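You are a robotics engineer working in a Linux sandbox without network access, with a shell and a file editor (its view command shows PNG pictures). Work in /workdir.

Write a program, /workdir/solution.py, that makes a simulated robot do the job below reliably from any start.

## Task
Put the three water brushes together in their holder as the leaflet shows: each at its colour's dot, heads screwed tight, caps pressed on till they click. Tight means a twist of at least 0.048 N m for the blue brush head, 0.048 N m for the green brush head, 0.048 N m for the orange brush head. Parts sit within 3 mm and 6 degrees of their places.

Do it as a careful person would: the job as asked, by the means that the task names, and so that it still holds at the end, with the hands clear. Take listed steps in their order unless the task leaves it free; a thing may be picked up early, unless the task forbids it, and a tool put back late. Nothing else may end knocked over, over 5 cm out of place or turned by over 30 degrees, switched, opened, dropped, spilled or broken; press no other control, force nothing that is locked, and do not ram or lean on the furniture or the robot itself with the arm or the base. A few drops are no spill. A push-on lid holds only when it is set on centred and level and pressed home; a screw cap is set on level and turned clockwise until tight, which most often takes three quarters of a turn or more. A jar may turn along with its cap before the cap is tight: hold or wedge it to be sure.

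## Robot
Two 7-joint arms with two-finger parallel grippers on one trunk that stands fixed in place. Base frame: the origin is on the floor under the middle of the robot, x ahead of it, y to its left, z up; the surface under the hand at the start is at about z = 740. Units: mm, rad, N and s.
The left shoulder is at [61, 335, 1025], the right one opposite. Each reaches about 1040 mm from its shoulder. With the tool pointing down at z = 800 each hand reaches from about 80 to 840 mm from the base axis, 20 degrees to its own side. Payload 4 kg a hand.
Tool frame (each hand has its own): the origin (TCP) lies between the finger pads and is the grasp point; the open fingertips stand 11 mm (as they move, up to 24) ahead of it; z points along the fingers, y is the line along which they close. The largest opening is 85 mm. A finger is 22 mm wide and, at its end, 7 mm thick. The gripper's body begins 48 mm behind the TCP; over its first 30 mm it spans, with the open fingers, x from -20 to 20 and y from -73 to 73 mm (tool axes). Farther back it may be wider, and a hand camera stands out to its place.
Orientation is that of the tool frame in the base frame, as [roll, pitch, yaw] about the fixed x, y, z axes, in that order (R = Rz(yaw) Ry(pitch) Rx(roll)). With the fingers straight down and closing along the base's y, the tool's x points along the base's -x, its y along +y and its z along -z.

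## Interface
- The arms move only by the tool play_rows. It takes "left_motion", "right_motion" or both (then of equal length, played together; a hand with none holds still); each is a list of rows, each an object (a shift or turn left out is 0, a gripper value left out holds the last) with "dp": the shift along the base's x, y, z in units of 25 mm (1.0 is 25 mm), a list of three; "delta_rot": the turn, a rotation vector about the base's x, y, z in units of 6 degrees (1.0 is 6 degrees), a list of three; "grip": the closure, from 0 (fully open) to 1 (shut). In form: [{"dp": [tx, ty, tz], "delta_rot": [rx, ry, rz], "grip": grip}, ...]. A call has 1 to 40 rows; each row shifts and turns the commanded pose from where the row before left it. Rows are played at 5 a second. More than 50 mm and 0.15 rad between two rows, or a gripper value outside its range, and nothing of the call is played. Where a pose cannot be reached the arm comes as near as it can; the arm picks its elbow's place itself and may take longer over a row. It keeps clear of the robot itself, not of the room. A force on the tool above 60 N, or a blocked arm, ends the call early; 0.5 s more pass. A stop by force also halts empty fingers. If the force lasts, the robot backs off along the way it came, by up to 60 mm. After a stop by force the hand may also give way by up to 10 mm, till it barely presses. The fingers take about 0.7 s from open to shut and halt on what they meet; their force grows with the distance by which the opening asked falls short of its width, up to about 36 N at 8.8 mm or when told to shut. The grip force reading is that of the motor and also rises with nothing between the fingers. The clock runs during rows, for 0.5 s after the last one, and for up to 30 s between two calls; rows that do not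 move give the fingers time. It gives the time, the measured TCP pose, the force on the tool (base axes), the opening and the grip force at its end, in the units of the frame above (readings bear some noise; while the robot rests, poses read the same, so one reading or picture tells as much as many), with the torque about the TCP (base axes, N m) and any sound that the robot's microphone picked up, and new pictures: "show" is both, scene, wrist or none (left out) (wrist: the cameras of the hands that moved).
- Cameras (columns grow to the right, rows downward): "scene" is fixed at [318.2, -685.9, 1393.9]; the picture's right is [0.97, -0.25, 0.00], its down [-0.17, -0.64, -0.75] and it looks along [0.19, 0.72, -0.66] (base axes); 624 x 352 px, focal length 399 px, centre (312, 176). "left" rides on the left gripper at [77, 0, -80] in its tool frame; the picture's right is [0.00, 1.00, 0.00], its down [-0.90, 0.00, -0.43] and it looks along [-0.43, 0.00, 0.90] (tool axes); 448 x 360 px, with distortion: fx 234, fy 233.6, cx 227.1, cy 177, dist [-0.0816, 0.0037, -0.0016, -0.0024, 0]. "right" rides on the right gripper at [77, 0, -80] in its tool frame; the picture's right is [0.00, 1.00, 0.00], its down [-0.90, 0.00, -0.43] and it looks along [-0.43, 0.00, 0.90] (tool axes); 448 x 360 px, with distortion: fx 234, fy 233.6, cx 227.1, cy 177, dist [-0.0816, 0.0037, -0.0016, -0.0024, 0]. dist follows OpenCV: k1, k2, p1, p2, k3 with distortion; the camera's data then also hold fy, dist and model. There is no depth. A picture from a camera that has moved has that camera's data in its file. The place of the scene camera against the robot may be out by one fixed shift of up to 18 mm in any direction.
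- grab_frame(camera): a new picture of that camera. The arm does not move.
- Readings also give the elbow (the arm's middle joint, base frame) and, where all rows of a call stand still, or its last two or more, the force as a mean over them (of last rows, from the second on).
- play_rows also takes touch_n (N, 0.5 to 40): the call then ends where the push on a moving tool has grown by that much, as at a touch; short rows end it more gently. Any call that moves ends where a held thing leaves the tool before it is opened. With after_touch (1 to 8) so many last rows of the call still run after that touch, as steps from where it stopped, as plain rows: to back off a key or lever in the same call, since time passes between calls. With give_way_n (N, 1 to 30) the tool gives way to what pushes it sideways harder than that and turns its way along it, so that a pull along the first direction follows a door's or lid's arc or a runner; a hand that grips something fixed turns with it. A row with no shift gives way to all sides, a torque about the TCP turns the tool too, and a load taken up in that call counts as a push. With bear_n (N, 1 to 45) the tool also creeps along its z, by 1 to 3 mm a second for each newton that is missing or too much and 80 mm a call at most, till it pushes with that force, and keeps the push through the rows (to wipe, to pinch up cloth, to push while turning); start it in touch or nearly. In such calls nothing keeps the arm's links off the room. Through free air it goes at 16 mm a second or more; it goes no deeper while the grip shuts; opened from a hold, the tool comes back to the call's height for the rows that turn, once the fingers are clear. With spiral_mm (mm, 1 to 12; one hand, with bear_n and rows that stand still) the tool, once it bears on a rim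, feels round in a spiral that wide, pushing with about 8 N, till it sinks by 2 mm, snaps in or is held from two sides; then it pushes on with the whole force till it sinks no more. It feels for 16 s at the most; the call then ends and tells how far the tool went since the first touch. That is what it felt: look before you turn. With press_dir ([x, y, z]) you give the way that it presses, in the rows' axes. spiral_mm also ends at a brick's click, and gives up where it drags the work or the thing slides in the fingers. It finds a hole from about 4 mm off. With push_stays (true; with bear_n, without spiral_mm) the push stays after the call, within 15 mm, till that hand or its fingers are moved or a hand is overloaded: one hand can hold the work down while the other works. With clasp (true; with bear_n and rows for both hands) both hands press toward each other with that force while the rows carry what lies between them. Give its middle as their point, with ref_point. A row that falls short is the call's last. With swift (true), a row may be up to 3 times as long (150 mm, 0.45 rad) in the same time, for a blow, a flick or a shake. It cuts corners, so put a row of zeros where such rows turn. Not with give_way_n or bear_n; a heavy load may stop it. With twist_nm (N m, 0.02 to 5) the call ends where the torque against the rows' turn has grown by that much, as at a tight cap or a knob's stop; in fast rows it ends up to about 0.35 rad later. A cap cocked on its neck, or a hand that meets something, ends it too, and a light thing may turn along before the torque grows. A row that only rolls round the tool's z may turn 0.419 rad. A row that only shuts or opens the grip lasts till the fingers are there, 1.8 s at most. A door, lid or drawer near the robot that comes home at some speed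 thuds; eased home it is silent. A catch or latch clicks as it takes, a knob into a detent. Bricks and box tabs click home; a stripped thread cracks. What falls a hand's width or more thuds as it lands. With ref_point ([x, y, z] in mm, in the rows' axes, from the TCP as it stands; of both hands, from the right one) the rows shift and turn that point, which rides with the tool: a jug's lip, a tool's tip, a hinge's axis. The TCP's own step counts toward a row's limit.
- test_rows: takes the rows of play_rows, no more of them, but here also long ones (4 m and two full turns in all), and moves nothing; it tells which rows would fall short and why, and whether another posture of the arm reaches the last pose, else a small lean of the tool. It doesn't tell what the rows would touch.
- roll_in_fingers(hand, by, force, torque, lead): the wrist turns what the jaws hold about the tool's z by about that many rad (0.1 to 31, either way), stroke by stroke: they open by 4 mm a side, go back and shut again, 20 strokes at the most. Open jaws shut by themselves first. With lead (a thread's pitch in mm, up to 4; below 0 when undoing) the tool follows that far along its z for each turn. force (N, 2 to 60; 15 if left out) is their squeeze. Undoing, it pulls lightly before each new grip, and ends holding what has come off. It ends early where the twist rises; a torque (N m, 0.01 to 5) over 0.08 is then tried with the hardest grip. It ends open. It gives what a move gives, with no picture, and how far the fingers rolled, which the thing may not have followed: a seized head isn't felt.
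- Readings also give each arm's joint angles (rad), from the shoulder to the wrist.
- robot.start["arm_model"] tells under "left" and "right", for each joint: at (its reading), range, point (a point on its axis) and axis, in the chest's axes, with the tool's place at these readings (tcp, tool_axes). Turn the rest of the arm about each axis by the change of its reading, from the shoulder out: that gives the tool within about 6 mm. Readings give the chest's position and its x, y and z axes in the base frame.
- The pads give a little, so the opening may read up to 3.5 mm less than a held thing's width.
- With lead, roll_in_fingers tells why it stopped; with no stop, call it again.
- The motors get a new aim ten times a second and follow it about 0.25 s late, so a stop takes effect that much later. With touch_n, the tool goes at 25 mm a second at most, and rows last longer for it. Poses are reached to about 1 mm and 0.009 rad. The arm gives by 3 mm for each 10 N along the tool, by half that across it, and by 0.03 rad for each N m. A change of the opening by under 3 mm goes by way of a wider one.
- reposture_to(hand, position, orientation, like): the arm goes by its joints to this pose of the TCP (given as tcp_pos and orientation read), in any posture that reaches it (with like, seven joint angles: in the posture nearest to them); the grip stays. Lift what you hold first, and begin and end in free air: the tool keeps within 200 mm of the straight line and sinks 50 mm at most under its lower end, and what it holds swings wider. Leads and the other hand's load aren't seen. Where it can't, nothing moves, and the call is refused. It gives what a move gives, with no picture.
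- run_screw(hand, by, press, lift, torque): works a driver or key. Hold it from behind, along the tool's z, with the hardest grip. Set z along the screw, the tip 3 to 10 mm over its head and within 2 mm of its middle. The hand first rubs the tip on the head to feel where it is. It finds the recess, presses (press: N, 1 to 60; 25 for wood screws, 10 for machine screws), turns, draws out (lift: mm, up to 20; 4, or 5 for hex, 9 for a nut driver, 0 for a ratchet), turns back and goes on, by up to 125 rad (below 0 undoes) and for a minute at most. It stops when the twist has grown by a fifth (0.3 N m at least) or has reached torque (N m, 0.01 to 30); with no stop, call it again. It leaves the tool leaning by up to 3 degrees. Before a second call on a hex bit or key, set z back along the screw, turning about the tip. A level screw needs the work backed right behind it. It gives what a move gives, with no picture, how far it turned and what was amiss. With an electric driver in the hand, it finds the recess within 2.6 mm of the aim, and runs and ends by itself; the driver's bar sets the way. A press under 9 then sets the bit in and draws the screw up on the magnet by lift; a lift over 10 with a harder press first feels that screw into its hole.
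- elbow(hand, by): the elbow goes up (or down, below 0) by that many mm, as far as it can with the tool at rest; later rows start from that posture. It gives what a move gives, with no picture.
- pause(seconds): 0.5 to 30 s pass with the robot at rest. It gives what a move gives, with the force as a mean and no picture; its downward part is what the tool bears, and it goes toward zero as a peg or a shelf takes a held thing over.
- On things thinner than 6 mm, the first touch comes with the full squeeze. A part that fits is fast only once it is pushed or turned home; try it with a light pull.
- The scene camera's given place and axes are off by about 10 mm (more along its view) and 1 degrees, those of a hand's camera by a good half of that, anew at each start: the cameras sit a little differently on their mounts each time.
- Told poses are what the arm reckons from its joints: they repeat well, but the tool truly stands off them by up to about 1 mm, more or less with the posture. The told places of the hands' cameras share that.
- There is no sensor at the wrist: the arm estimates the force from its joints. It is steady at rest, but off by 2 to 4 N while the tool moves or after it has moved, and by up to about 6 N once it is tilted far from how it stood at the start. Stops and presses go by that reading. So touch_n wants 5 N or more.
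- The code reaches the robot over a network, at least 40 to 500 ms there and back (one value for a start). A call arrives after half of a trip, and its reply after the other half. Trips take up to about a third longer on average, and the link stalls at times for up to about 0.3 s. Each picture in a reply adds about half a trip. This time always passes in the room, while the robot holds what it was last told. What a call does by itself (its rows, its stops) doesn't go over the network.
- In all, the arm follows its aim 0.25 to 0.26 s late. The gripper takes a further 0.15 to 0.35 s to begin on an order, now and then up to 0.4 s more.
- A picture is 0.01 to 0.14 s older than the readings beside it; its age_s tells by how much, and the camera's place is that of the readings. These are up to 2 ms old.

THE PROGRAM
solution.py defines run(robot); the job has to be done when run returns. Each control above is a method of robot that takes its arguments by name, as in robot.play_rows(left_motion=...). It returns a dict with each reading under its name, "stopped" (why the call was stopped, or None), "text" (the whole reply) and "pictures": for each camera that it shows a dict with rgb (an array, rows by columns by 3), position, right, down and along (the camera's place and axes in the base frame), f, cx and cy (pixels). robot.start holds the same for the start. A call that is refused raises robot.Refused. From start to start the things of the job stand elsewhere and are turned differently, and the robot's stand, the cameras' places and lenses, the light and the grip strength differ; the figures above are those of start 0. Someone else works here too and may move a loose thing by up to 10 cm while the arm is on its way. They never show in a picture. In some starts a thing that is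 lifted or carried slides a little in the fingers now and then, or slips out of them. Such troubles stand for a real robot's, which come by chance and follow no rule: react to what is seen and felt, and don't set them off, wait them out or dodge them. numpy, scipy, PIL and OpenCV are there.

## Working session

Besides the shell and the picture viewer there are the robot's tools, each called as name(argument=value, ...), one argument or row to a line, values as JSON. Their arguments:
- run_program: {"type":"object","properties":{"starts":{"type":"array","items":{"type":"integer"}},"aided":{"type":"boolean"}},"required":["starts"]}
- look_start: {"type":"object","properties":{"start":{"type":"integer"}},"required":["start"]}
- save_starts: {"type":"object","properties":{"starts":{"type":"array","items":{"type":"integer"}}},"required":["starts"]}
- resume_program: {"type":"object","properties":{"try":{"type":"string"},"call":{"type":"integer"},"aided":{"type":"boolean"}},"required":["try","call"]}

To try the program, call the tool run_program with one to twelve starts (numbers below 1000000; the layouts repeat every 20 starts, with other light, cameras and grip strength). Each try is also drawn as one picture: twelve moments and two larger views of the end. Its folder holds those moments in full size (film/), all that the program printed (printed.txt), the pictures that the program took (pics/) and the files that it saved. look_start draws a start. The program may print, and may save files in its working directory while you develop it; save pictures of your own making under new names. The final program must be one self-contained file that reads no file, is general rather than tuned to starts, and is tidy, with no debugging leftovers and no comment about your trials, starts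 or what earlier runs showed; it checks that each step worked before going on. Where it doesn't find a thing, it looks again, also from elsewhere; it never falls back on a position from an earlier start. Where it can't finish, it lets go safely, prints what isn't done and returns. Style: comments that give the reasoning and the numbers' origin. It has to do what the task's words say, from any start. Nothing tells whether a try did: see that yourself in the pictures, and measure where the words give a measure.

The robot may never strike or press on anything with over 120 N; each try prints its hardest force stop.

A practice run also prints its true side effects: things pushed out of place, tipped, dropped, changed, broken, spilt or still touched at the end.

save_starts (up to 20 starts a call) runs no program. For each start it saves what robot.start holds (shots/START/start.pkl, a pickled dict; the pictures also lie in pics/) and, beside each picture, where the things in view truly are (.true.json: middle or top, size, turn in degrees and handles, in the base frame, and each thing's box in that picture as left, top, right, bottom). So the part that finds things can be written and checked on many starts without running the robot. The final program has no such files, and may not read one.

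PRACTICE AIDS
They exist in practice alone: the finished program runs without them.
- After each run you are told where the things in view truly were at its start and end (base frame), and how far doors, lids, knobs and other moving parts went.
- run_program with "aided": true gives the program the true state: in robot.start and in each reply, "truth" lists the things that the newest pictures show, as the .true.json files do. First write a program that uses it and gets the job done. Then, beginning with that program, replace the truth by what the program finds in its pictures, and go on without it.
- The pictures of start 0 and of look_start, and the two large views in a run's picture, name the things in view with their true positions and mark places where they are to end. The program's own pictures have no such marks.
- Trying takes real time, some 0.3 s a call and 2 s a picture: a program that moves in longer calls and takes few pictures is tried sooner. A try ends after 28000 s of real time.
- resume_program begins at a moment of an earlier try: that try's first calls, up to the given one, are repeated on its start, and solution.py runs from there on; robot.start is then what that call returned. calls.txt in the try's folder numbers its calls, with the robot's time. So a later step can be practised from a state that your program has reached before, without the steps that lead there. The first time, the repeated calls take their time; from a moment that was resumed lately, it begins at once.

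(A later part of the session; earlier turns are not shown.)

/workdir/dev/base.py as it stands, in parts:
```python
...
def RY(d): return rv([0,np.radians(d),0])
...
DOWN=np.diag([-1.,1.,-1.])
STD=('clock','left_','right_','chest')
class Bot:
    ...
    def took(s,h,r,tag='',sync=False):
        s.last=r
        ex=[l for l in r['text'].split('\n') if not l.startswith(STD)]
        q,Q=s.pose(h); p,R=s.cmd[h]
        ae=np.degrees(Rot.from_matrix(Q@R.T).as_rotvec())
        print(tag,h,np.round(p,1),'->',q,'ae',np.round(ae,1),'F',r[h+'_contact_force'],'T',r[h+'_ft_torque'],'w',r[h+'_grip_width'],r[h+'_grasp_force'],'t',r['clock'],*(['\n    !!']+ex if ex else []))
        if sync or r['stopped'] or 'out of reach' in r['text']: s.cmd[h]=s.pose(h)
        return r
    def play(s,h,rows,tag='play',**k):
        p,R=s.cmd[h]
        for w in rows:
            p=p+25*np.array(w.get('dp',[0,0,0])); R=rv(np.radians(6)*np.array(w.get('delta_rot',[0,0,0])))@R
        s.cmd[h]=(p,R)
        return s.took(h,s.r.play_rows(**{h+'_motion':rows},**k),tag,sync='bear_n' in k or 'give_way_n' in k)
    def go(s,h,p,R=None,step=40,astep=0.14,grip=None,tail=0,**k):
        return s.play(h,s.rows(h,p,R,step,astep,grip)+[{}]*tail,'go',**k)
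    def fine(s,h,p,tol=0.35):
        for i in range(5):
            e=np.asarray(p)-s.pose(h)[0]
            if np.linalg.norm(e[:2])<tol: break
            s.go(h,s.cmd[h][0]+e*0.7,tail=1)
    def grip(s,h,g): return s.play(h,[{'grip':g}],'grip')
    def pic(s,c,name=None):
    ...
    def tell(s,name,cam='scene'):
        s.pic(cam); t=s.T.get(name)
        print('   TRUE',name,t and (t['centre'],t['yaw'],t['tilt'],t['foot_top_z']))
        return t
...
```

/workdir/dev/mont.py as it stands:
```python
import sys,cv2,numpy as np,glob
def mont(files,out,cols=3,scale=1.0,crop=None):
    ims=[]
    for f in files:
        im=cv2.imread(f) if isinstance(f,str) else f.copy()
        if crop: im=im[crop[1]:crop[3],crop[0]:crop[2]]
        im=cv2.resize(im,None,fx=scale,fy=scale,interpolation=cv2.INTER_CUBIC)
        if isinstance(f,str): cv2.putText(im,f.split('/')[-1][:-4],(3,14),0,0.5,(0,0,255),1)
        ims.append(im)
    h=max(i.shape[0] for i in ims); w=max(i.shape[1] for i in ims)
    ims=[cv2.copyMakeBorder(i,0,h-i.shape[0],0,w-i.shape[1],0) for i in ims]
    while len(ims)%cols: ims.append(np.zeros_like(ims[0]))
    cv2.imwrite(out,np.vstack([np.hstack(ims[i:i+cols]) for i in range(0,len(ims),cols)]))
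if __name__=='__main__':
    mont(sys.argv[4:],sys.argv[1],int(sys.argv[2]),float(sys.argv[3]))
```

View /tmp/a.png

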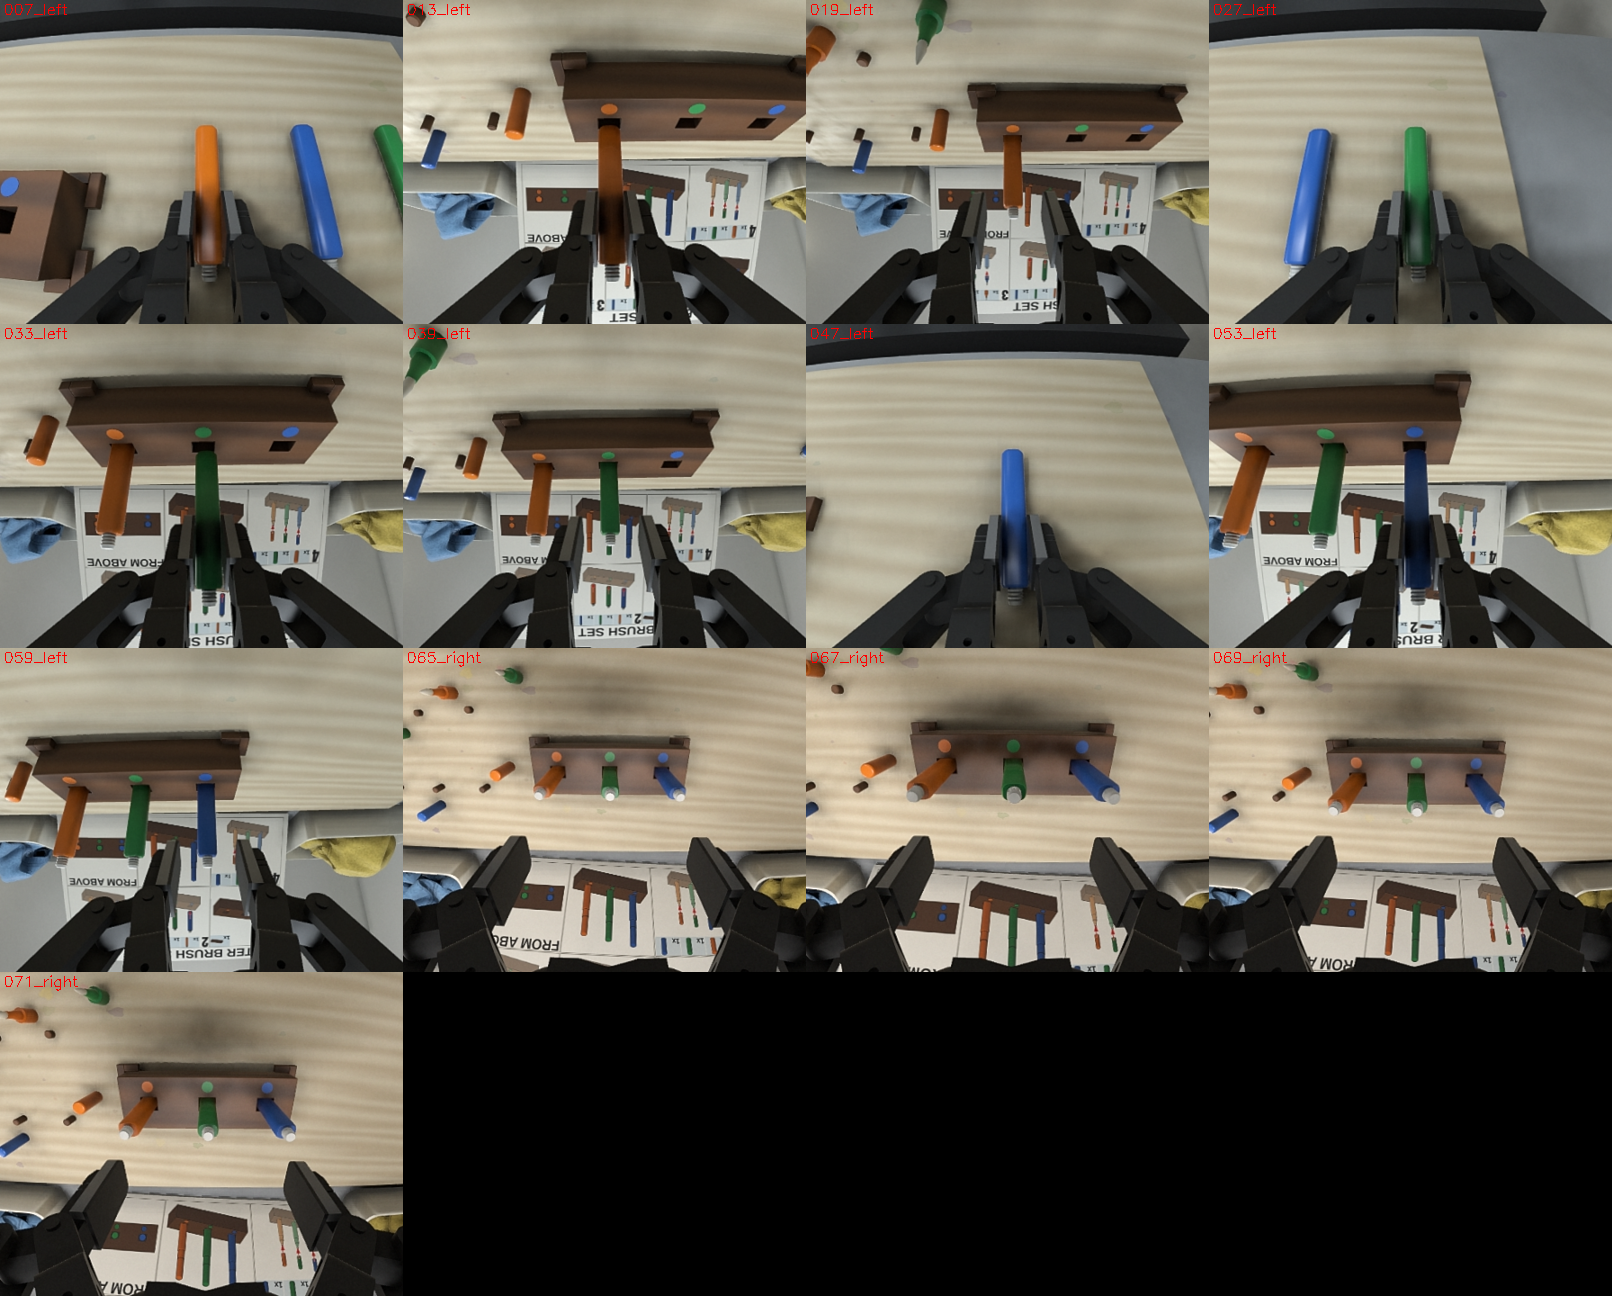

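```bash
cd /workdir; tail -3 runs/004_start18/calls.txt; python3 - <<'EOF'
s=open('/workdir/dev/base.py').read()
s=s.replace("STD=('clock','left_','right_','chest')","""STD=('clock','left_','right_','chest','left joints allow','right joints allow')
_log=open('log.txt','w')
_print=print
np.set_printoptions(suppress=True)
def print(*a): _print(*a,file=_log,flush=True)""")
open('/workdir/dev/base.py','w').write(s)
EOF
cat > dev/e4.py <<'EOF'
def run(robot):
    b=Bot(robot); h='right'
    b.pic('scene'); T=dict(b.T)
    for col in ('orange','green','blue'):
        c=np.array(T[col+' brush head']['centre']); n=np.array(T[col+' brush barrel']['centre'])
        b.go(h,[c[0],c[1],950],DOWN,grip=0.55)
        b.go(h,[c[0],c[1],850]); b.go(h,[c[0],c[1],785],tail=1); b.fine(h,[c[0],c[1],785]); b.pic(h,'pre')
        b.grip(h,1.0); b.pic(h,'held')
        b.go(h,[c[0],c[1],930]); b.go(h,[n[0],n[1],930]); b.go(h,[n[0],n[1],897],tail=1); b.fine(h,[n[0],n[1],897]); b.pic(h,'over'); b.tell(col+' brush head')
        b.go(h,[n[0],n[1],880],step=1.5,touch_n=5); b.tell(col+' brush head')
        if col=='orange':
            for i in range(12):
                b.play(h,[{'delta_rot':[0,0,-2.5]}]*2+[{}]*2,bear_n=4)
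                if i%3==2: b.tell(col+' brush head')
            b.grip(h,0.65); b.play(h,[{'delta_rot':[0,0,3.75]}]*16); b.tell(col+' brush head'); b.grip(h,1)
            for i in range(12):
                r=b.play(h,[{'delta_rot':[0,0,-1.25]}]*4+[{}]*2,bear_n=4,twist_nm=0.06)
                if i%3==2 or r['stopped']: b.tell(col+' brush head')
                if r['stopped']: break
            b.grip(h,0.65)
        else:
            for i in range(3):
                r=robot.roll_in_fingers(hand=h,by=12,force=15,torque=0.06,lead=1.5); b.took(h,r,'roll',sync=True); print({k:v for k,v in r.items() if not k.startswith(('left','right','chest','text','truth'))})
                b.tell(col+' brush head')
                if col=='blue': break
        b.pic(h,'done')
        p=b.cmd[h][0]; b.go(h,[p[0],p[1],960]); 
        if col=='orange':
            a=Rot.from_matrix(DOWN@b.cmd[h][1].T).as_rotvec()[2]%(2*np.pi)
            b.play(h,[{'delta_rot':[0,0,a/20/np.radians(6)]}]*20)
        b.go(h,[p[0],p[1],960],DOWN)
EOF
cat dev/base.py dev/e4.py > solution.py
```

```text
62 80.2 s grab_frame
63 81.3 s play_rows
64 81.5 s grab_frame
```

resume_program(
  try="runs/004_start18",
  call=63,
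  aided=true,
)

```text
start 18: the program ran to its end; ended at 365 s after 99 calls; force stops 0; side effects: none; picture: runs/005_start18/film.png
truly, at the start (base frame, mm): blue brush barrel middle [414.0, 210.0, 764.0], turned -90.0 degrees; green brush barrel middle [414.0, 280.0, 764.0], turned -90.0 degrees; orange brush barrel middle [414.0, 140.0, 764.0], turned -90.0 degrees; blue brush head middle [332.0, -393.0, 784.0], turned -104.0 degrees; blue brush cap middle [494.0, -281.0, 779.0], turned -54.0 degrees; green brush head middle [332.0, -136.0, 784.0], turned 111.0 degrees; green brush cap middle [389.0, -301.0, 779.0], turned -99.0 degrees; orange brush head middle [345.0, -219.0, 784.0], turned -36.0 degrees; orange brush cap middle [437.0, -162.0, 779.0], turned 144.0 degrees; brush holder middle [435.0, -30.0, 775.0], turned -90.0 degrees; drawing board middle [410.0, -30.0, 757.0], turned -90.0 degrees; water brush leaflet middle [703.0, -30.0, 873.0], turned -93.0 degrees; blue painting shirt middle [701.0, -391.0, 778.0], its own corners (two of the hem, then the upper outer ends) [[678.0, -421.0, 745.0], [688.0, -362.0, 745.0], [669.0, -296.0, 745.0], [744.0, -441.0, 745.0]], the middle of its top edge [705.0, -356.0, 804.0], 18% lying open; washing basket middle [695.0, -380.0, 770.0], turned -90.0 degrees
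truly, at the end (base frame, mm): blue brush barrel middle [435.0, 31.0, 815.0], turned -103.0 degrees; green brush barrel middle [435.0, -29.0, 815.0], turned -102.0 degrees; orange brush barrel middle [435.0, -89.0, 815.0], turned -102.0 degrees; blue brush head middle [435.0, 31.0, 884.0], turned -76.0 degrees; blue brush cap middle [494.0, -281.0, 779.0], turned -54.0 degrees; green brush head middle [435.0, -29.0, 882.0], turned 99.0 degrees; green brush cap middle [389.0, -301.0, 779.0], turned -99.0 degrees; orange brush head middle [435.0, -89.0, 886.0], turned -92.0 degrees; orange brush cap middle [437.0, -162.0, 779.0], turned 144.0 degrees; brush holder middle [435.0, -29.0, 775.0], turned -90.0 degrees; drawing board middle [410.0, -30.0, 757.0], turned -90.0 degrees; water brush leaflet middle [703.0, -30.0, 873.0], turned -93.0 degrees; yellow painting shirt middle [689.0, 331.0, 778.0], its own corners (two of the hem, then the upper outer ends) [[712.0, 361.0, 745.0], [702.0, 303.0, 745.0], [721.0, 237.0, 745.0], [646.0, 382.0, 745.0]], the middle of its top edge [685.0, 296.0, 804.0], 17% lying open; washing basket middle [695.0, 320.0, 770.0], turned -90.0 degrees
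```

```bash
cd /workdir; d=$(ls -d runs/* | tail -1); cat $d/log.txt | grep -v '^go' | cut -c1-330; python3 dev/mont.py /tmp/a.png 4 0.9 $(ls $d/pics/*.png | grep -v 000_ | grep -v scene | tail -12)
```

```text
grip right [ 344.5 -219.8  785.5] -> [ 345.2 -219.5  784.9] ae [-0.   0.1  0.1] F [0.2, 1.1, 0.4] T [-0.09, 0.07, -0.13] w 14.8 36.3 t 94.1
   TRUE orange brush head ([434.0, -90.0, 896.0], -35.0, 0, [870.0, 922.0])
    !! stopped in row 9 (right hand): the force on the tool changed by as much as was asked; the commanded pose now lies on the row's line, as far along as the tool got
   TRUE orange brush head ([434.0, -89.0, 888.0], -35.0, 0, [862.0, 914.0])
play right [434.3 -88.9 888.8] -> [434.3 -88.5 888.6] ae [-0.1  0.  -0.3] F [-0.2, 0.4, 3.9] T [-0.08, -0.01, 0.01] w 14.8 37.0 t 106.9
play right [434.3 -88.5 888.6] -> [434.5 -88.5 888.4] ae [-0.1 -0.1 -0. ] F [-0.8, 0.9, 5.0] T [-0.27, 0.11, -0.1] w 14.8 37.0 t 108.8
play right [434.5 -88.5 888.4] -> [434.6 -89.  888.4] ae [ 0.1 -0.2  0.1] F [-0.2, 1.1, 4.9] T [-0.26, 0.08, -0.09] w 14.8 36.8 t 110.8
   TRUE orange brush head ([435.0, -89.0, 887.0], -126.0, 0, [861.0, 913.0])
play right [434.6 -89.  888.4] -> [434.4 -89.  888.3] ae [0.  0.  0.1] F [-0.4, 1.0, 3.1] T [-0.2, -0.13, -0.09] w 14.8 36.5 t 113.0
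play right [434.4 -89.  888.3] -> [434.8 -89.  888.1] ae [ 0.1 -0.1  0. ] F [-1.2, 1.6, 5.0] T [-0.18, -0.02, -0.25] w 14.8 37.2 t 114.9
play right [434.8 -89.  888.1] -> [434.6 -89.3 888. ] ae [ 0.2 -0.1 -0.1] F [-1.1, 1.7, 4.1] T [-0.11, 0.17, -0.13] w 14.8 37.4 t 116.8
   TRUE orange brush head ([435.0, -89.0, 887.0], 144.0, 0, [861.0, 913.0])
play right [434.6 -89.3 888. ] -> [434.4 -89.5 887.7] ae [ 0.3 -0.  -0.3] F [-0.6, 1.5, 2.4] T [-0.27, 0.21, 0.04] w 14.8 36.5 t 119.1
play right [434.4 -89.5 887.7] -> [434.9 -89.6 887.6] ae [0.2 0.4 0.6] F [-0.2, 0.2, 3.7] T [0.02, 0.12, -0.09] w 14.8 37.0 t 121.0
play right [434.9 -89.6 887.6] -> [434.7 -89.2 887.4] ae [-0.2  0.  -0.4] F [-0.3, -0.8, 3.8] T [0.32, 0.02, 0.0] w 14.8 36.4 t 122.9
   TRUE orange brush head ([435.0, -89.0, 887.0], 54.0, 0, [860.0, 913.0])
play right [434.7 -89.2 887.4] -> [434.8 -89.4 887.2] ae [ 0.2 -0.   0.1] F [-0.4, 0.3, 3.4] T [-0.08, 0.2, 0.0] w 14.8 36.4 t 125.2
play right [434.8 -89.4 887.2] -> [434.8 -89.5 887.2] ae [ 0.2  0.1 -0.1] F [-0.9, -0.8, 3.9] T [0.09, 0.19, 0.01] w 14.8 36.2 t 127.2
play right [434.8 -89.5 887.2] -> [434.4 -89.5 887.1] ae [-0.1  0.   0.1] F [-1.1, 0.3, 4.7] T [-0.25, 0.05, 0.12] w 14.8 36.6 t 129.1
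   TRUE orange brush head ([434.0, -90.0, 886.0], -36.0, 0, [860.0, 912.0])
grip right [434.4 -89.5 887.1] -> [434.6 -89.8 887.2] ae [ 0.1  0.1 -0.2] F [-0.8, 0.6, -0.4] T [-0.17, -0.11, -0.05] w 29.6 0.0 t 131.2
play right [434.4 -89.5 887.1] -> [435.1 -89.1 886.1] ae [-0.   0.2  0.6] F [-1.1, 0.7, -0.6] T [-0.05, -0.11, -0.03] w 29.6 0.0 t 137.2
   TRUE orange brush head ([435.0, -89.0, 886.0], -35.0, 0, [860.0, 912.0])
grip right [434.4 -89.5 887.1] -> [434.1 -89.2 886.1] ae [0.  0.2 0.1] F [-0.8, 0.8, -0.3] T [0.05, -0.05, -0.01] w 14.8 36.3 t 138.9
play right [434.4 -89.5 887.1] -> [434.3 -88.8 885.8] ae [-0.   0.1  0.1] F [-0.1, 0.7, 4.9] T [-0.1, -0.04, -0.01] w 14.8 36.9 t 140.8
play right [434.3 -88.8 885.8] -> [434.7 -88.9 885.7] ae [0.1 0.1 1.4] F [-0.4, 1.1, -0.5] T [-0.04, 0.07, -0.11] w 14.8 36.6 t 142.9 
    !! stopped in row 5 (right hand): the torque grew by the amount asked; the commanded pose is now the measured one
   TRUE orange brush head ([435.0, -89.0, 886.0], -93.0, 0, [860.0, 912.0])
grip right [434.7 -88.9 885.7] -> [434.7 -88.8 885.7] ae [0. 0. 0.] F [-0.2, 1.2, -1.1] T [-0.08, 0.1, -0.07] w 29.6 0.0 t 144.6
play right [434.7 -88.9 960. ] -> [434.4 -89.3 959.4] ae [ 0.1 -0.1  0.3] F [-0.6, -0.2, 0.5] T [0.02, 0.07, 0.0] w 29.6 0.1 t 150.8
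grip right [ 331.4 -135.7  784.5] -> [ 331.3 -135.1  785. ] ae [ 0.1 -0.1  0.3] F [0.3, 0.5, 0.8] T [-0.11, 0.01, 0.12] w 14.8 37.1 t 163.5
   TRUE green brush head ([436.0, -29.0, 896.0], 111.0, 0, [870.0, 922.0])
    !! stopped in row 9 (right hand): the force on the tool changed by as much as was asked; the commanded pose now lies on the row's line, as far along as the tool got
   TRUE green brush head ([435.0, -29.0, 888.0], 111.0, 0, [862.0, 914.0])
roll right [434.6 -28.8 889. ] -> [434.3 -29.3 885.6] ae [  -0.6   -0.2 -147.7] F [-0.6, 0.7, 0.4] T [-0.15, 0.03, 0.07] w 22.6 0.0 t 221.3 
    !! fingers rolled: 12.008 strokes: 5
{'stopped': None, 'clock': 221.3, 'fingers rolled': 12.008, 'strokes': 5, 'pictures': {}}
   TRUE green brush head ([434.0, -29.0, 884.0], 150.0, 0, [858.0, 910.0])
roll right [434.3 -29.3 885.6] -> [434.2 -29.6 883.8] ae [  0.   -0.1 -53.6] F [0.5, 0.5, -0.4] T [0.09, 0.15, -0.08] w 22.6 0.0 t 262.2 
    !! fingers rolled: 6.859 strokes: 5 stopped: the twist at the wrist rose to the torque asked for
{'stopped': 'the twist at the wrist rose to the torque asked for', 'clock': 262.2, 'fingers rolled': 6.859, 'strokes': 5, 'pictures': {}}
   TRUE green brush head ([435.0, -30.0, 882.0], 99.0, 0, [856.0, 908.0])
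roll right [434.2 -29.6 883.8] -> [434.4 -29.7 883.8] ae [ 0.  -0.1 -9.9] F [-0.3, 0.8, 1.2] T [-0.04, -0.11, -0.05] w 22.9 0.1 t 274.8 
    !! fingers rolled: 0.035 strokes: 2 stopped: the twist at the wrist rose to the torque asked for
{'stopped': 'the twist at the wrist rose to the torque asked for', 'clock': 274.8, 'fingers rolled': 0.035, 'strokes': 2, 'pictures': {}}
   TRUE green brush head ([435.0, -30.0, 882.0], 97.0, 0, [856.0, 908.0])
grip right [ 331.4 -393.1  785. ] -> [ 331.6 -393.   785.5] ae [ 0.1 -0.  -0.1] F [0.4, 1.2, 0.5] T [-0.13, 0.25, -0.2] w 14.8 36.7 t 292.3
   TRUE blue brush head ([435.0, 31.0, 896.0], -105.0, 0, [870.0, 922.0])
    !! stopped in row 9 (right hand): the force on the tool changed by as much as was asked; the commanded pose now lies on the row's line, as far along as the tool got
   TRUE blue brush head ([436.0, 31.0, 888.0], -105.0, 0, [862.0, 914.0])
roll right [435.5  30.8 889.3] -> [434.9  31.1 888. ] ae [-0.3 -0.9 32.7] F [0.3, -1.3, 0.2] T [0.24, 0.18, -0.16] w 22.6 0.0 t 361.2 
    !! fingers rolled: 12.008 strokes: 5
{'stopped': None, 'clock': 361.2, 'fingers rolled': 12.008, 'strokes': 5, 'pictures': {}}
   TRUE blue brush head ([435.0, 31.0, 884.0], -76.0, 0, [858.0, 910.0])
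```

```bash
cd /workdir; tail -2 runs/005_start18/calls.txt; cat > dev/e5.py <<'EOF'
def run(robot):
    b=Bot(robot); h='right'
    b.pic('scene'); T=dict(b.T)
    def both(col):
        b.pic('scene'); t=b.T[col+' brush head']; u=b.T[col+' brush barrel']
        print('   head',t['centre'],t['yaw'],t['tilt'],'barrel',u['centre'],u['yaw'],u['tilt'],'rel',(t['yaw']-u['yaw'])%360)
    def roll(by,force,tq):
        r=robot.roll_in_fingers(hand=h,by=by,force=force,torque=tq,lead=2.0); b.took(h,r,'roll %g %g'%(force,tq),sync=True)
    def home(z=980):
        p=b.cmd[h][0]; b.go(h,[p[0],p[1],z])
        j=b.last[h+'_joint angles'][6]
        a=Rot.from_matrix(DOWN@b.cmd[h][1].T).as_rotvec()[2]
        if j-a>3: a+=2*np.pi
        if j-a<-3: a-=2*np.pi
        b.play(h,[{'delta_rot':[0,0,a/16/np.radians(6)]}]*16)
        b.go(h,[p[0],p[1],z],DOWN)
    n=T['blue brush barrel']['centre']
    b.go(h,[n[0],n[1],885],DOWN,grip=0.65)
    roll(12,15,0.03); both('blue')
    roll(2,15,0.05); both('blue')
    roll(2,15,0.07); both('blue')
    home()
    n=T['green brush barrel']['centre']
    b.go(h,[n[0],n[1],980]);b.go(h,[n[0],n[1],884],tail=1)
    for tq in (0.08,0.1,0.13,0.17,0.22,0.3,0.45):
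        roll(2,15,tq); both('green')
    home()
    for col,off in (('blue',0),('green',2.0)):
        c=np.array(T[col+' brush cap']['centre']); n=np.array(T[col+' brush barrel']['centre'])+[off,0,0]
        b.go(h,[c[0],c[1],980],DOWN,grip=0.55)
        b.go(h,[c[0],c[1],850]); b.go(h,[c[0],c[1],794],tail=1); b.fine(h,[c[0],c[1],794]); b.pic(h,'pre')
        b.grip(h,1.0); b.pic(h,'held')
        b.go(h,[c[0],c[1],960]); b.go(h,[n[0],n[1],960]); b.go(h,[n[0],n[1],950],tail=1); b.fine(h,[n[0],n[1],950]); b.pic(h,'over'); b.tell(col+' brush cap')
        b.go(h,[n[0],n[1],905],step=3,touch_n=5); b.tell(col+' brush cap')
        for i in range(12):
            r=b.play(h,[{'dp':[0,0,-1.5/25]},{},{}])
            if 'click' in r['text'] or r[h+'_contact_force'][2]>30: break
        b.tell(col+' brush cap'); both(col)
        b.play(h,[{'dp':[0,0,-1.5/25]},{},{}]); b.tell(col+' brush cap')
        b.pic(h,'on')
        if col=='green':
            for i in range(10): b.play(h,[{'dp':[0,0,1.5/25]},{},{}])
            b.tell(col+' brush cap'); both(col)
            b.play(h,[{'dp':[0,0,-1.5/25]}]*10,touch_n=15)
        b.grip(h,0.65); home(); b.tell(col+' brush cap'); both(col); b.pic(h,'after')
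    b.go(h,[n[0]-60,n[1],930],RY(-35)@DOWN,grip=0); b.pic(h,'side')
EOF
cat dev/base.py dev/e5.py > solution.py
```

```text
161 363.2 s play_rows
162 365.1 s play_rows
```

resume_program(
  try="runs/005_start18",
  call=162,
  aided=true,
)

```text
start 18: the program crashed; ended at 385 s after 4 calls; force stops 0; side effects: brushes blue head is still touched; picture: runs/006_start18/film.png
truly, at the start (base frame, mm): blue brush barrel middle [414.0, 210.0, 764.0], turned -90.0 degrees; green brush barrel middle [414.0, 280.0, 764.0], turned -90.0 degrees; orange brush barrel middle [414.0, 140.0, 764.0], turned -90.0 degrees; blue brush head middle [332.0, -393.0, 784.0], turned -104.0 degrees; blue brush cap middle [494.0, -281.0, 779.0], turned -54.0 degrees; green brush head middle [332.0, -136.0, 784.0], turned 111.0 degrees; green brush cap middle [389.0, -301.0, 779.0], turned -99.0 degrees; orange brush head middle [345.0, -219.0, 784.0], turned -36.0 degrees; orange brush cap middle [437.0, -162.0, 779.0], turned 144.0 degrees; brush holder middle [435.0, -30.0, 775.0], turned -90.0 degrees; drawing board middle [410.0, -30.0, 757.0], turned -90.0 degrees; water brush leaflet middle [703.0, -30.0, 873.0], turned -93.0 degrees; blue painting shirt middle [701.0, -391.0, 778.0], its own corners (two of the hem, then the upper outer ends) [[678.0, -421.0, 745.0], [688.0, -362.0, 745.0], [669.0, -296.0, 745.0], [744.0, -441.0, 745.0]], the middle of its top edge [705.0, -356.0, 804.0], 18% lying open; washing basket middle [695.0, -380.0, 770.0], turned -90.0 degrees
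truly, at the end (base frame, mm): blue brush barrel middle [444.0, 31.0, 819.0], turned -90.0 degrees; green brush barrel middle [444.0, -30.0, 819.0], turned -90.0 degrees; orange brush barrel middle [444.0, -90.0, 819.0], turned -90.0 degrees; blue brush head middle [457.0, 35.0, 886.0], turned -54.0 degrees; blue brush cap middle [494.0, -281.0, 779.0], turned -54.0 degrees; green brush head middle [455.0, -28.0, 884.0], turned 111.0 degrees; green brush cap middle [389.0, -301.0, 779.0], turned -99.0 degrees; orange brush head middle [456.0, -88.0, 888.0], turned -80.0 degrees; orange brush cap middle [437.0, -162.0, 779.0], turned 144.0 degrees; brush holder middle [437.0, -30.0, 778.0], turned -90.0 degrees; drawing board middle [410.0, -30.0, 757.0], turned -90.0 degrees; water brush leaflet middle [703.0, -30.0, 873.0], turned -93.0 degrees; yellow painting shirt middle [689.0, 331.0, 778.0], its own corners (two of the hem, then the upper outer ends) [[712.0, 361.0, 745.0], [702.0, 303.0, 745.0], [721.0, 237.0, 745.0], [646.0, 382.0, 745.0]], the middle of its top edge [685.0, 296.0, 804.0], 17% lying open; washing basket middle [695.0, 320.0, 770.0], turned -90.0 degrees
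Traceback (most recent call last):
  File "solution.py", line 82, in run
    roll(12,15,0.03); both('blue')
                      ~~~~^^^^^^^^
  File "solution.py", line 68, in both
    b.pic('scene'); t=b.T[col+' brush head']; u=b.T[col+' brush barrel']
                      ~~~^^^^^^^^^^^^^^^^^^^
KeyError: 'blue brush head'
```

```bash
cd /workdir; d=$(ls -d runs/* | tail -1); cat $d/log.txt | grep -v '^go' | sed 's/ae \[[^]]*\]//; s/ right \[[^]]*\]//' | cut -c1-230; python3 dev/mont.py /tmp/a.png 4 0.9 $(ls $d/pics/*.png | grep -v 000_ | grep -v scene | tail -11)
```

```text
roll 15 0.03 -> [433.9  34.8 883. ]  F [0.3, 0.7, 0.2] T [-0.09, 0.17, -0.08] w 0.0 27.0 t 384.1 
    !! fingers rolled: 0.0 strokes: 0 stopped: the grip shut on nothingTraceback (most recent call last):
  File "/workdir/dev/mont.py", line 15, in <module>
    mont(sys.argv[4:],sys.argv[1],int(sys.argv[2]),float(sys.argv[3]))
    ~~~~^^^^^^^^^^^^^^^^^^^^^^^^^^^^^^^^^^^^^^^^^^^^^^^^^^^^^^^^^^^^^^
  File "/workdir/dev/mont.py", line 10, in mont
    h=max(i.shape[0] for i in ims); w=max(i.shape[1] for i in ims)
ValueError: max() iterable argument is empty
```

View /tmp/a.png

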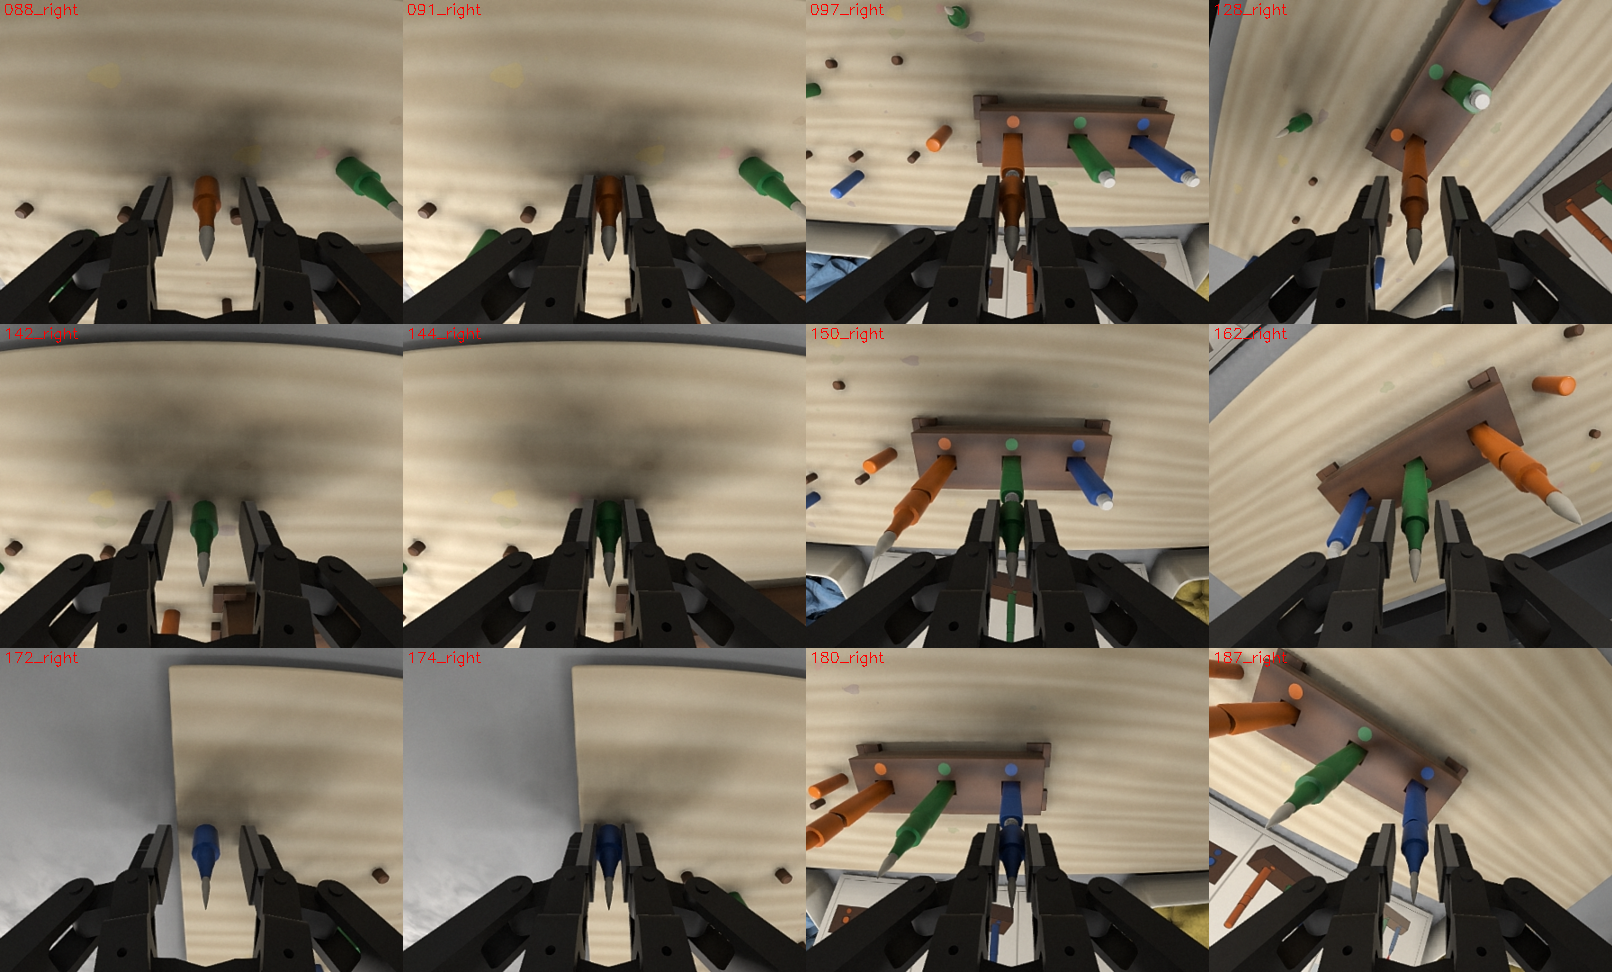

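```bash
cd /workdir; cat runs/006_start18/log.txt | cut -c1-300; tail -3 runs/005_start18/log.txt | cut -c1-300; ls runs/006_start18/film; python3 dev/mont.py /tmp/a.png 2 1 $(ls runs/006_start18/film/*.* | tail -4)
```

```text
go right [435.  31. 885.] -> [435.   31.2 884.6] ae [-0. -0.  0.] F [0.5, 0.4, 0.6] T [0.04, 0.11, 0.07] w 29.6 0.1 t 367.1
roll 15 0.03 right [435.  31. 885.] -> [433.9  34.8 883. ] ae [  0.4  -0.7 180. ] F [0.3, 0.7, 0.2] T [-0.09, 0.17, -0.08] w 0.0 27.0 t 384.1 
    !! fingers rolled: 0.0 strokes: 0 stopped: the grip shut on nothing
   TRUE blue brush head ([435.0, 31.0, 884.0], -76.0, 0, [858.0, 910.0])
go right [434.9  31.1 960. ] -> [435.3  30.5 960. ] ae [ 0.1 -0.1 -0. ] F [1.1, 0.8, 0.2] T [-0.13, 0.34, -0.13] w 22.6 0.1 t 363.2
go right [434.9  31.1 960. ] -> [435.2  30.9 959.7] ae [-0.2  0.1 -0.1] F [0.5, 1.1, -0.2] T [-0.24, -0.02, 0.09] w 22.6 0.0 t 365.1
00_80s.png
01_92s.png
02_105s.png
03_111s.png
04_123s.png
05_139s.png
06_159s.png
07_221s.png
08_277s.png
09_292s.png
10_365s.png
11_385s.png
```

View /tmp/a.png

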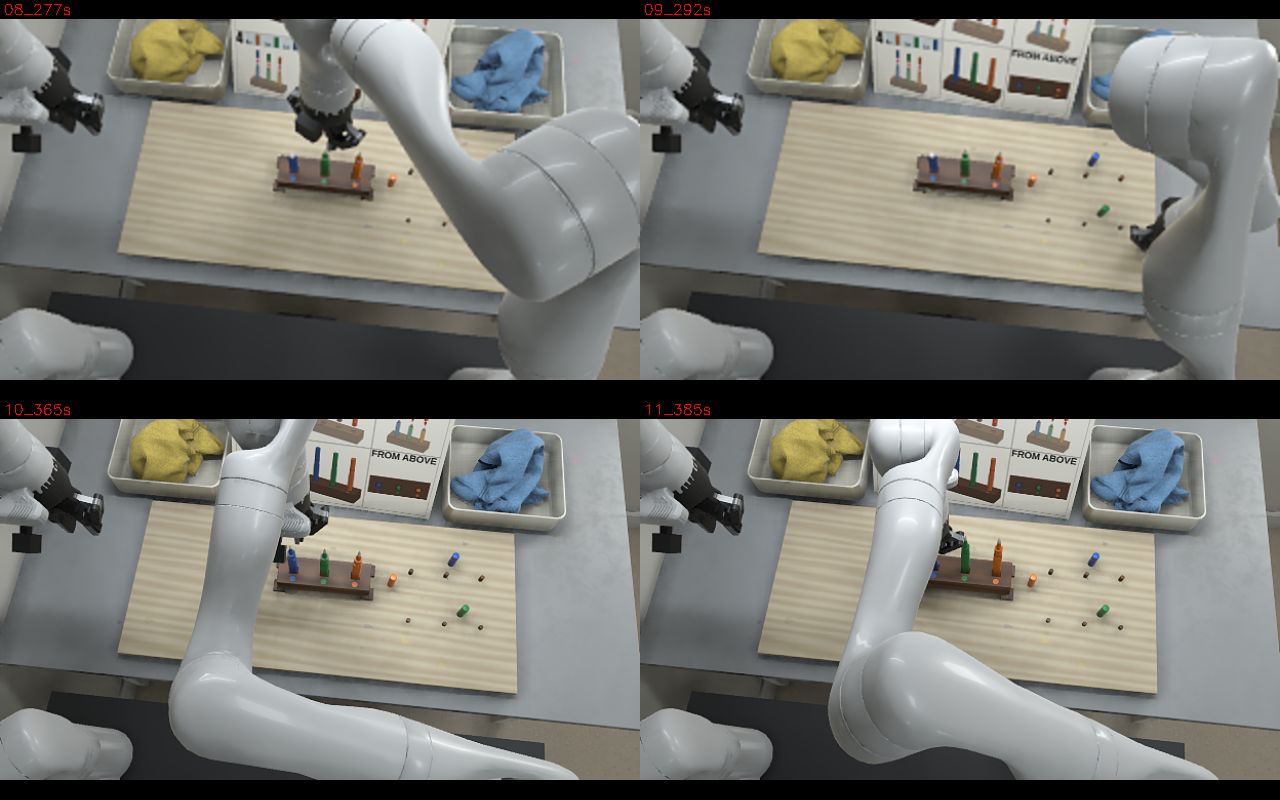

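```bash
cd /workdir; python3 - <<'EOF'
s=open('dev/e5.py').read()
s=s.replace("        r=robot.roll_in","        b.grip(h,0.87)\n        r=robot.roll_in")
s=s.replace("b.pic('scene'); t=b.T[col+' brush head']; u=b.T[col+' brush barrel']","b.pic(h); t=b.T.get(col+' brush head'); u=b.T.get(col+' brush barrel')\n        if not(t and u): return")
s=s.replace("b.tell(col+' brush cap')","b.tell(col+' brush cap',h)")
open('dev/e5.py','w').write(s)
EOF
cat dev/base.py dev/e5.py > solution.py
```

```text
(no output)
```

resume_program(
  try="runs/005_start18",
  call=162,
  aided=true,
)

```text
start 18: the program ran to its end; ended at 721 s after 138 calls; force stops 0; side effects: none; picture: runs/007_start18/film.png
truly, at the start (base frame, mm): blue brush barrel middle [414.0, 210.0, 764.0], turned -90.0 degrees; green brush barrel middle [414.0, 280.0, 764.0], turned -90.0 degrees; orange brush barrel middle [414.0, 140.0, 764.0], turned -90.0 degrees; blue brush head middle [332.0, -393.0, 784.0], turned -104.0 degrees; blue brush cap middle [494.0, -281.0, 779.0], turned -54.0 degrees; green brush head middle [332.0, -136.0, 784.0], turned 111.0 degrees; green brush cap middle [389.0, -301.0, 779.0], turned -99.0 degrees; orange brush head middle [345.0, -219.0, 784.0], turned -36.0 degrees; orange brush cap middle [437.0, -162.0, 779.0], turned 144.0 degrees; brush holder middle [435.0, -30.0, 775.0], turned -90.0 degrees; drawing board middle [410.0, -30.0, 757.0], turned -90.0 degrees; water brush leaflet middle [703.0, -30.0, 873.0], turned -93.0 degrees; blue painting shirt middle [701.0, -391.0, 778.0], its own corners (two of the hem, then the upper outer ends) [[678.0, -421.0, 745.0], [688.0, -362.0, 745.0], [669.0, -296.0, 745.0], [744.0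, -441.0, 745.0]], the middle of its top edge [705.0, -356.0, 804.0], 18% lying open; washing basket middle [695.0, -380.0, 770.0], turned -90.0 degrees
truly, at the end (base frame, mm): blue brush barrel middle [436.0, 31.0, 815.0], turned -102.0 degrees; green brush barrel middle [435.0, -29.0, 815.0], turned -93.0 degrees; orange brush barrel middle [435.0, -90.0, 815.0], turned -90.0 degrees; blue brush head middle [436.0, 31.0, 882.0], turned -116.0 degrees; blue brush cap middle [436.0, 31.0, 895.0], turned -52.0 degrees; green brush head middle [435.0, -29.0, 882.0], turned 108.0 degrees; green brush cap middle [435.0, -29.0, 895.0], turned -100.0 degrees; orange brush head middle [435.0, -90.0, 886.0], turned -81.0 degrees; orange brush cap middle [437.0, -162.0, 779.0], turned 144.0 degrees; brush holder middle [435.0, -29.0, 775.0], turned -90.0 degrees; drawing board middle [410.0, -30.0, 757.0], turned -90.0 degrees; water brush leaflet middle [703.0, -30.0, 873.0], turned -93.0 degrees; yellow painting shirt middle [689.0, 331.0, 778.0], its own corners (two of the hem, then the upper outer ends) [[712.0, 361.0, 745.0], [702.0, 303.0, 745.0], [721.0, 237.0, 745.0], [646.0, 382.0, 745.0]], the middle of its top edge [685.0, 296.0, 804.0], 17% lying open; washing basket middle [695.0, 320.0, 770.0], turned -90.0 degrees
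```

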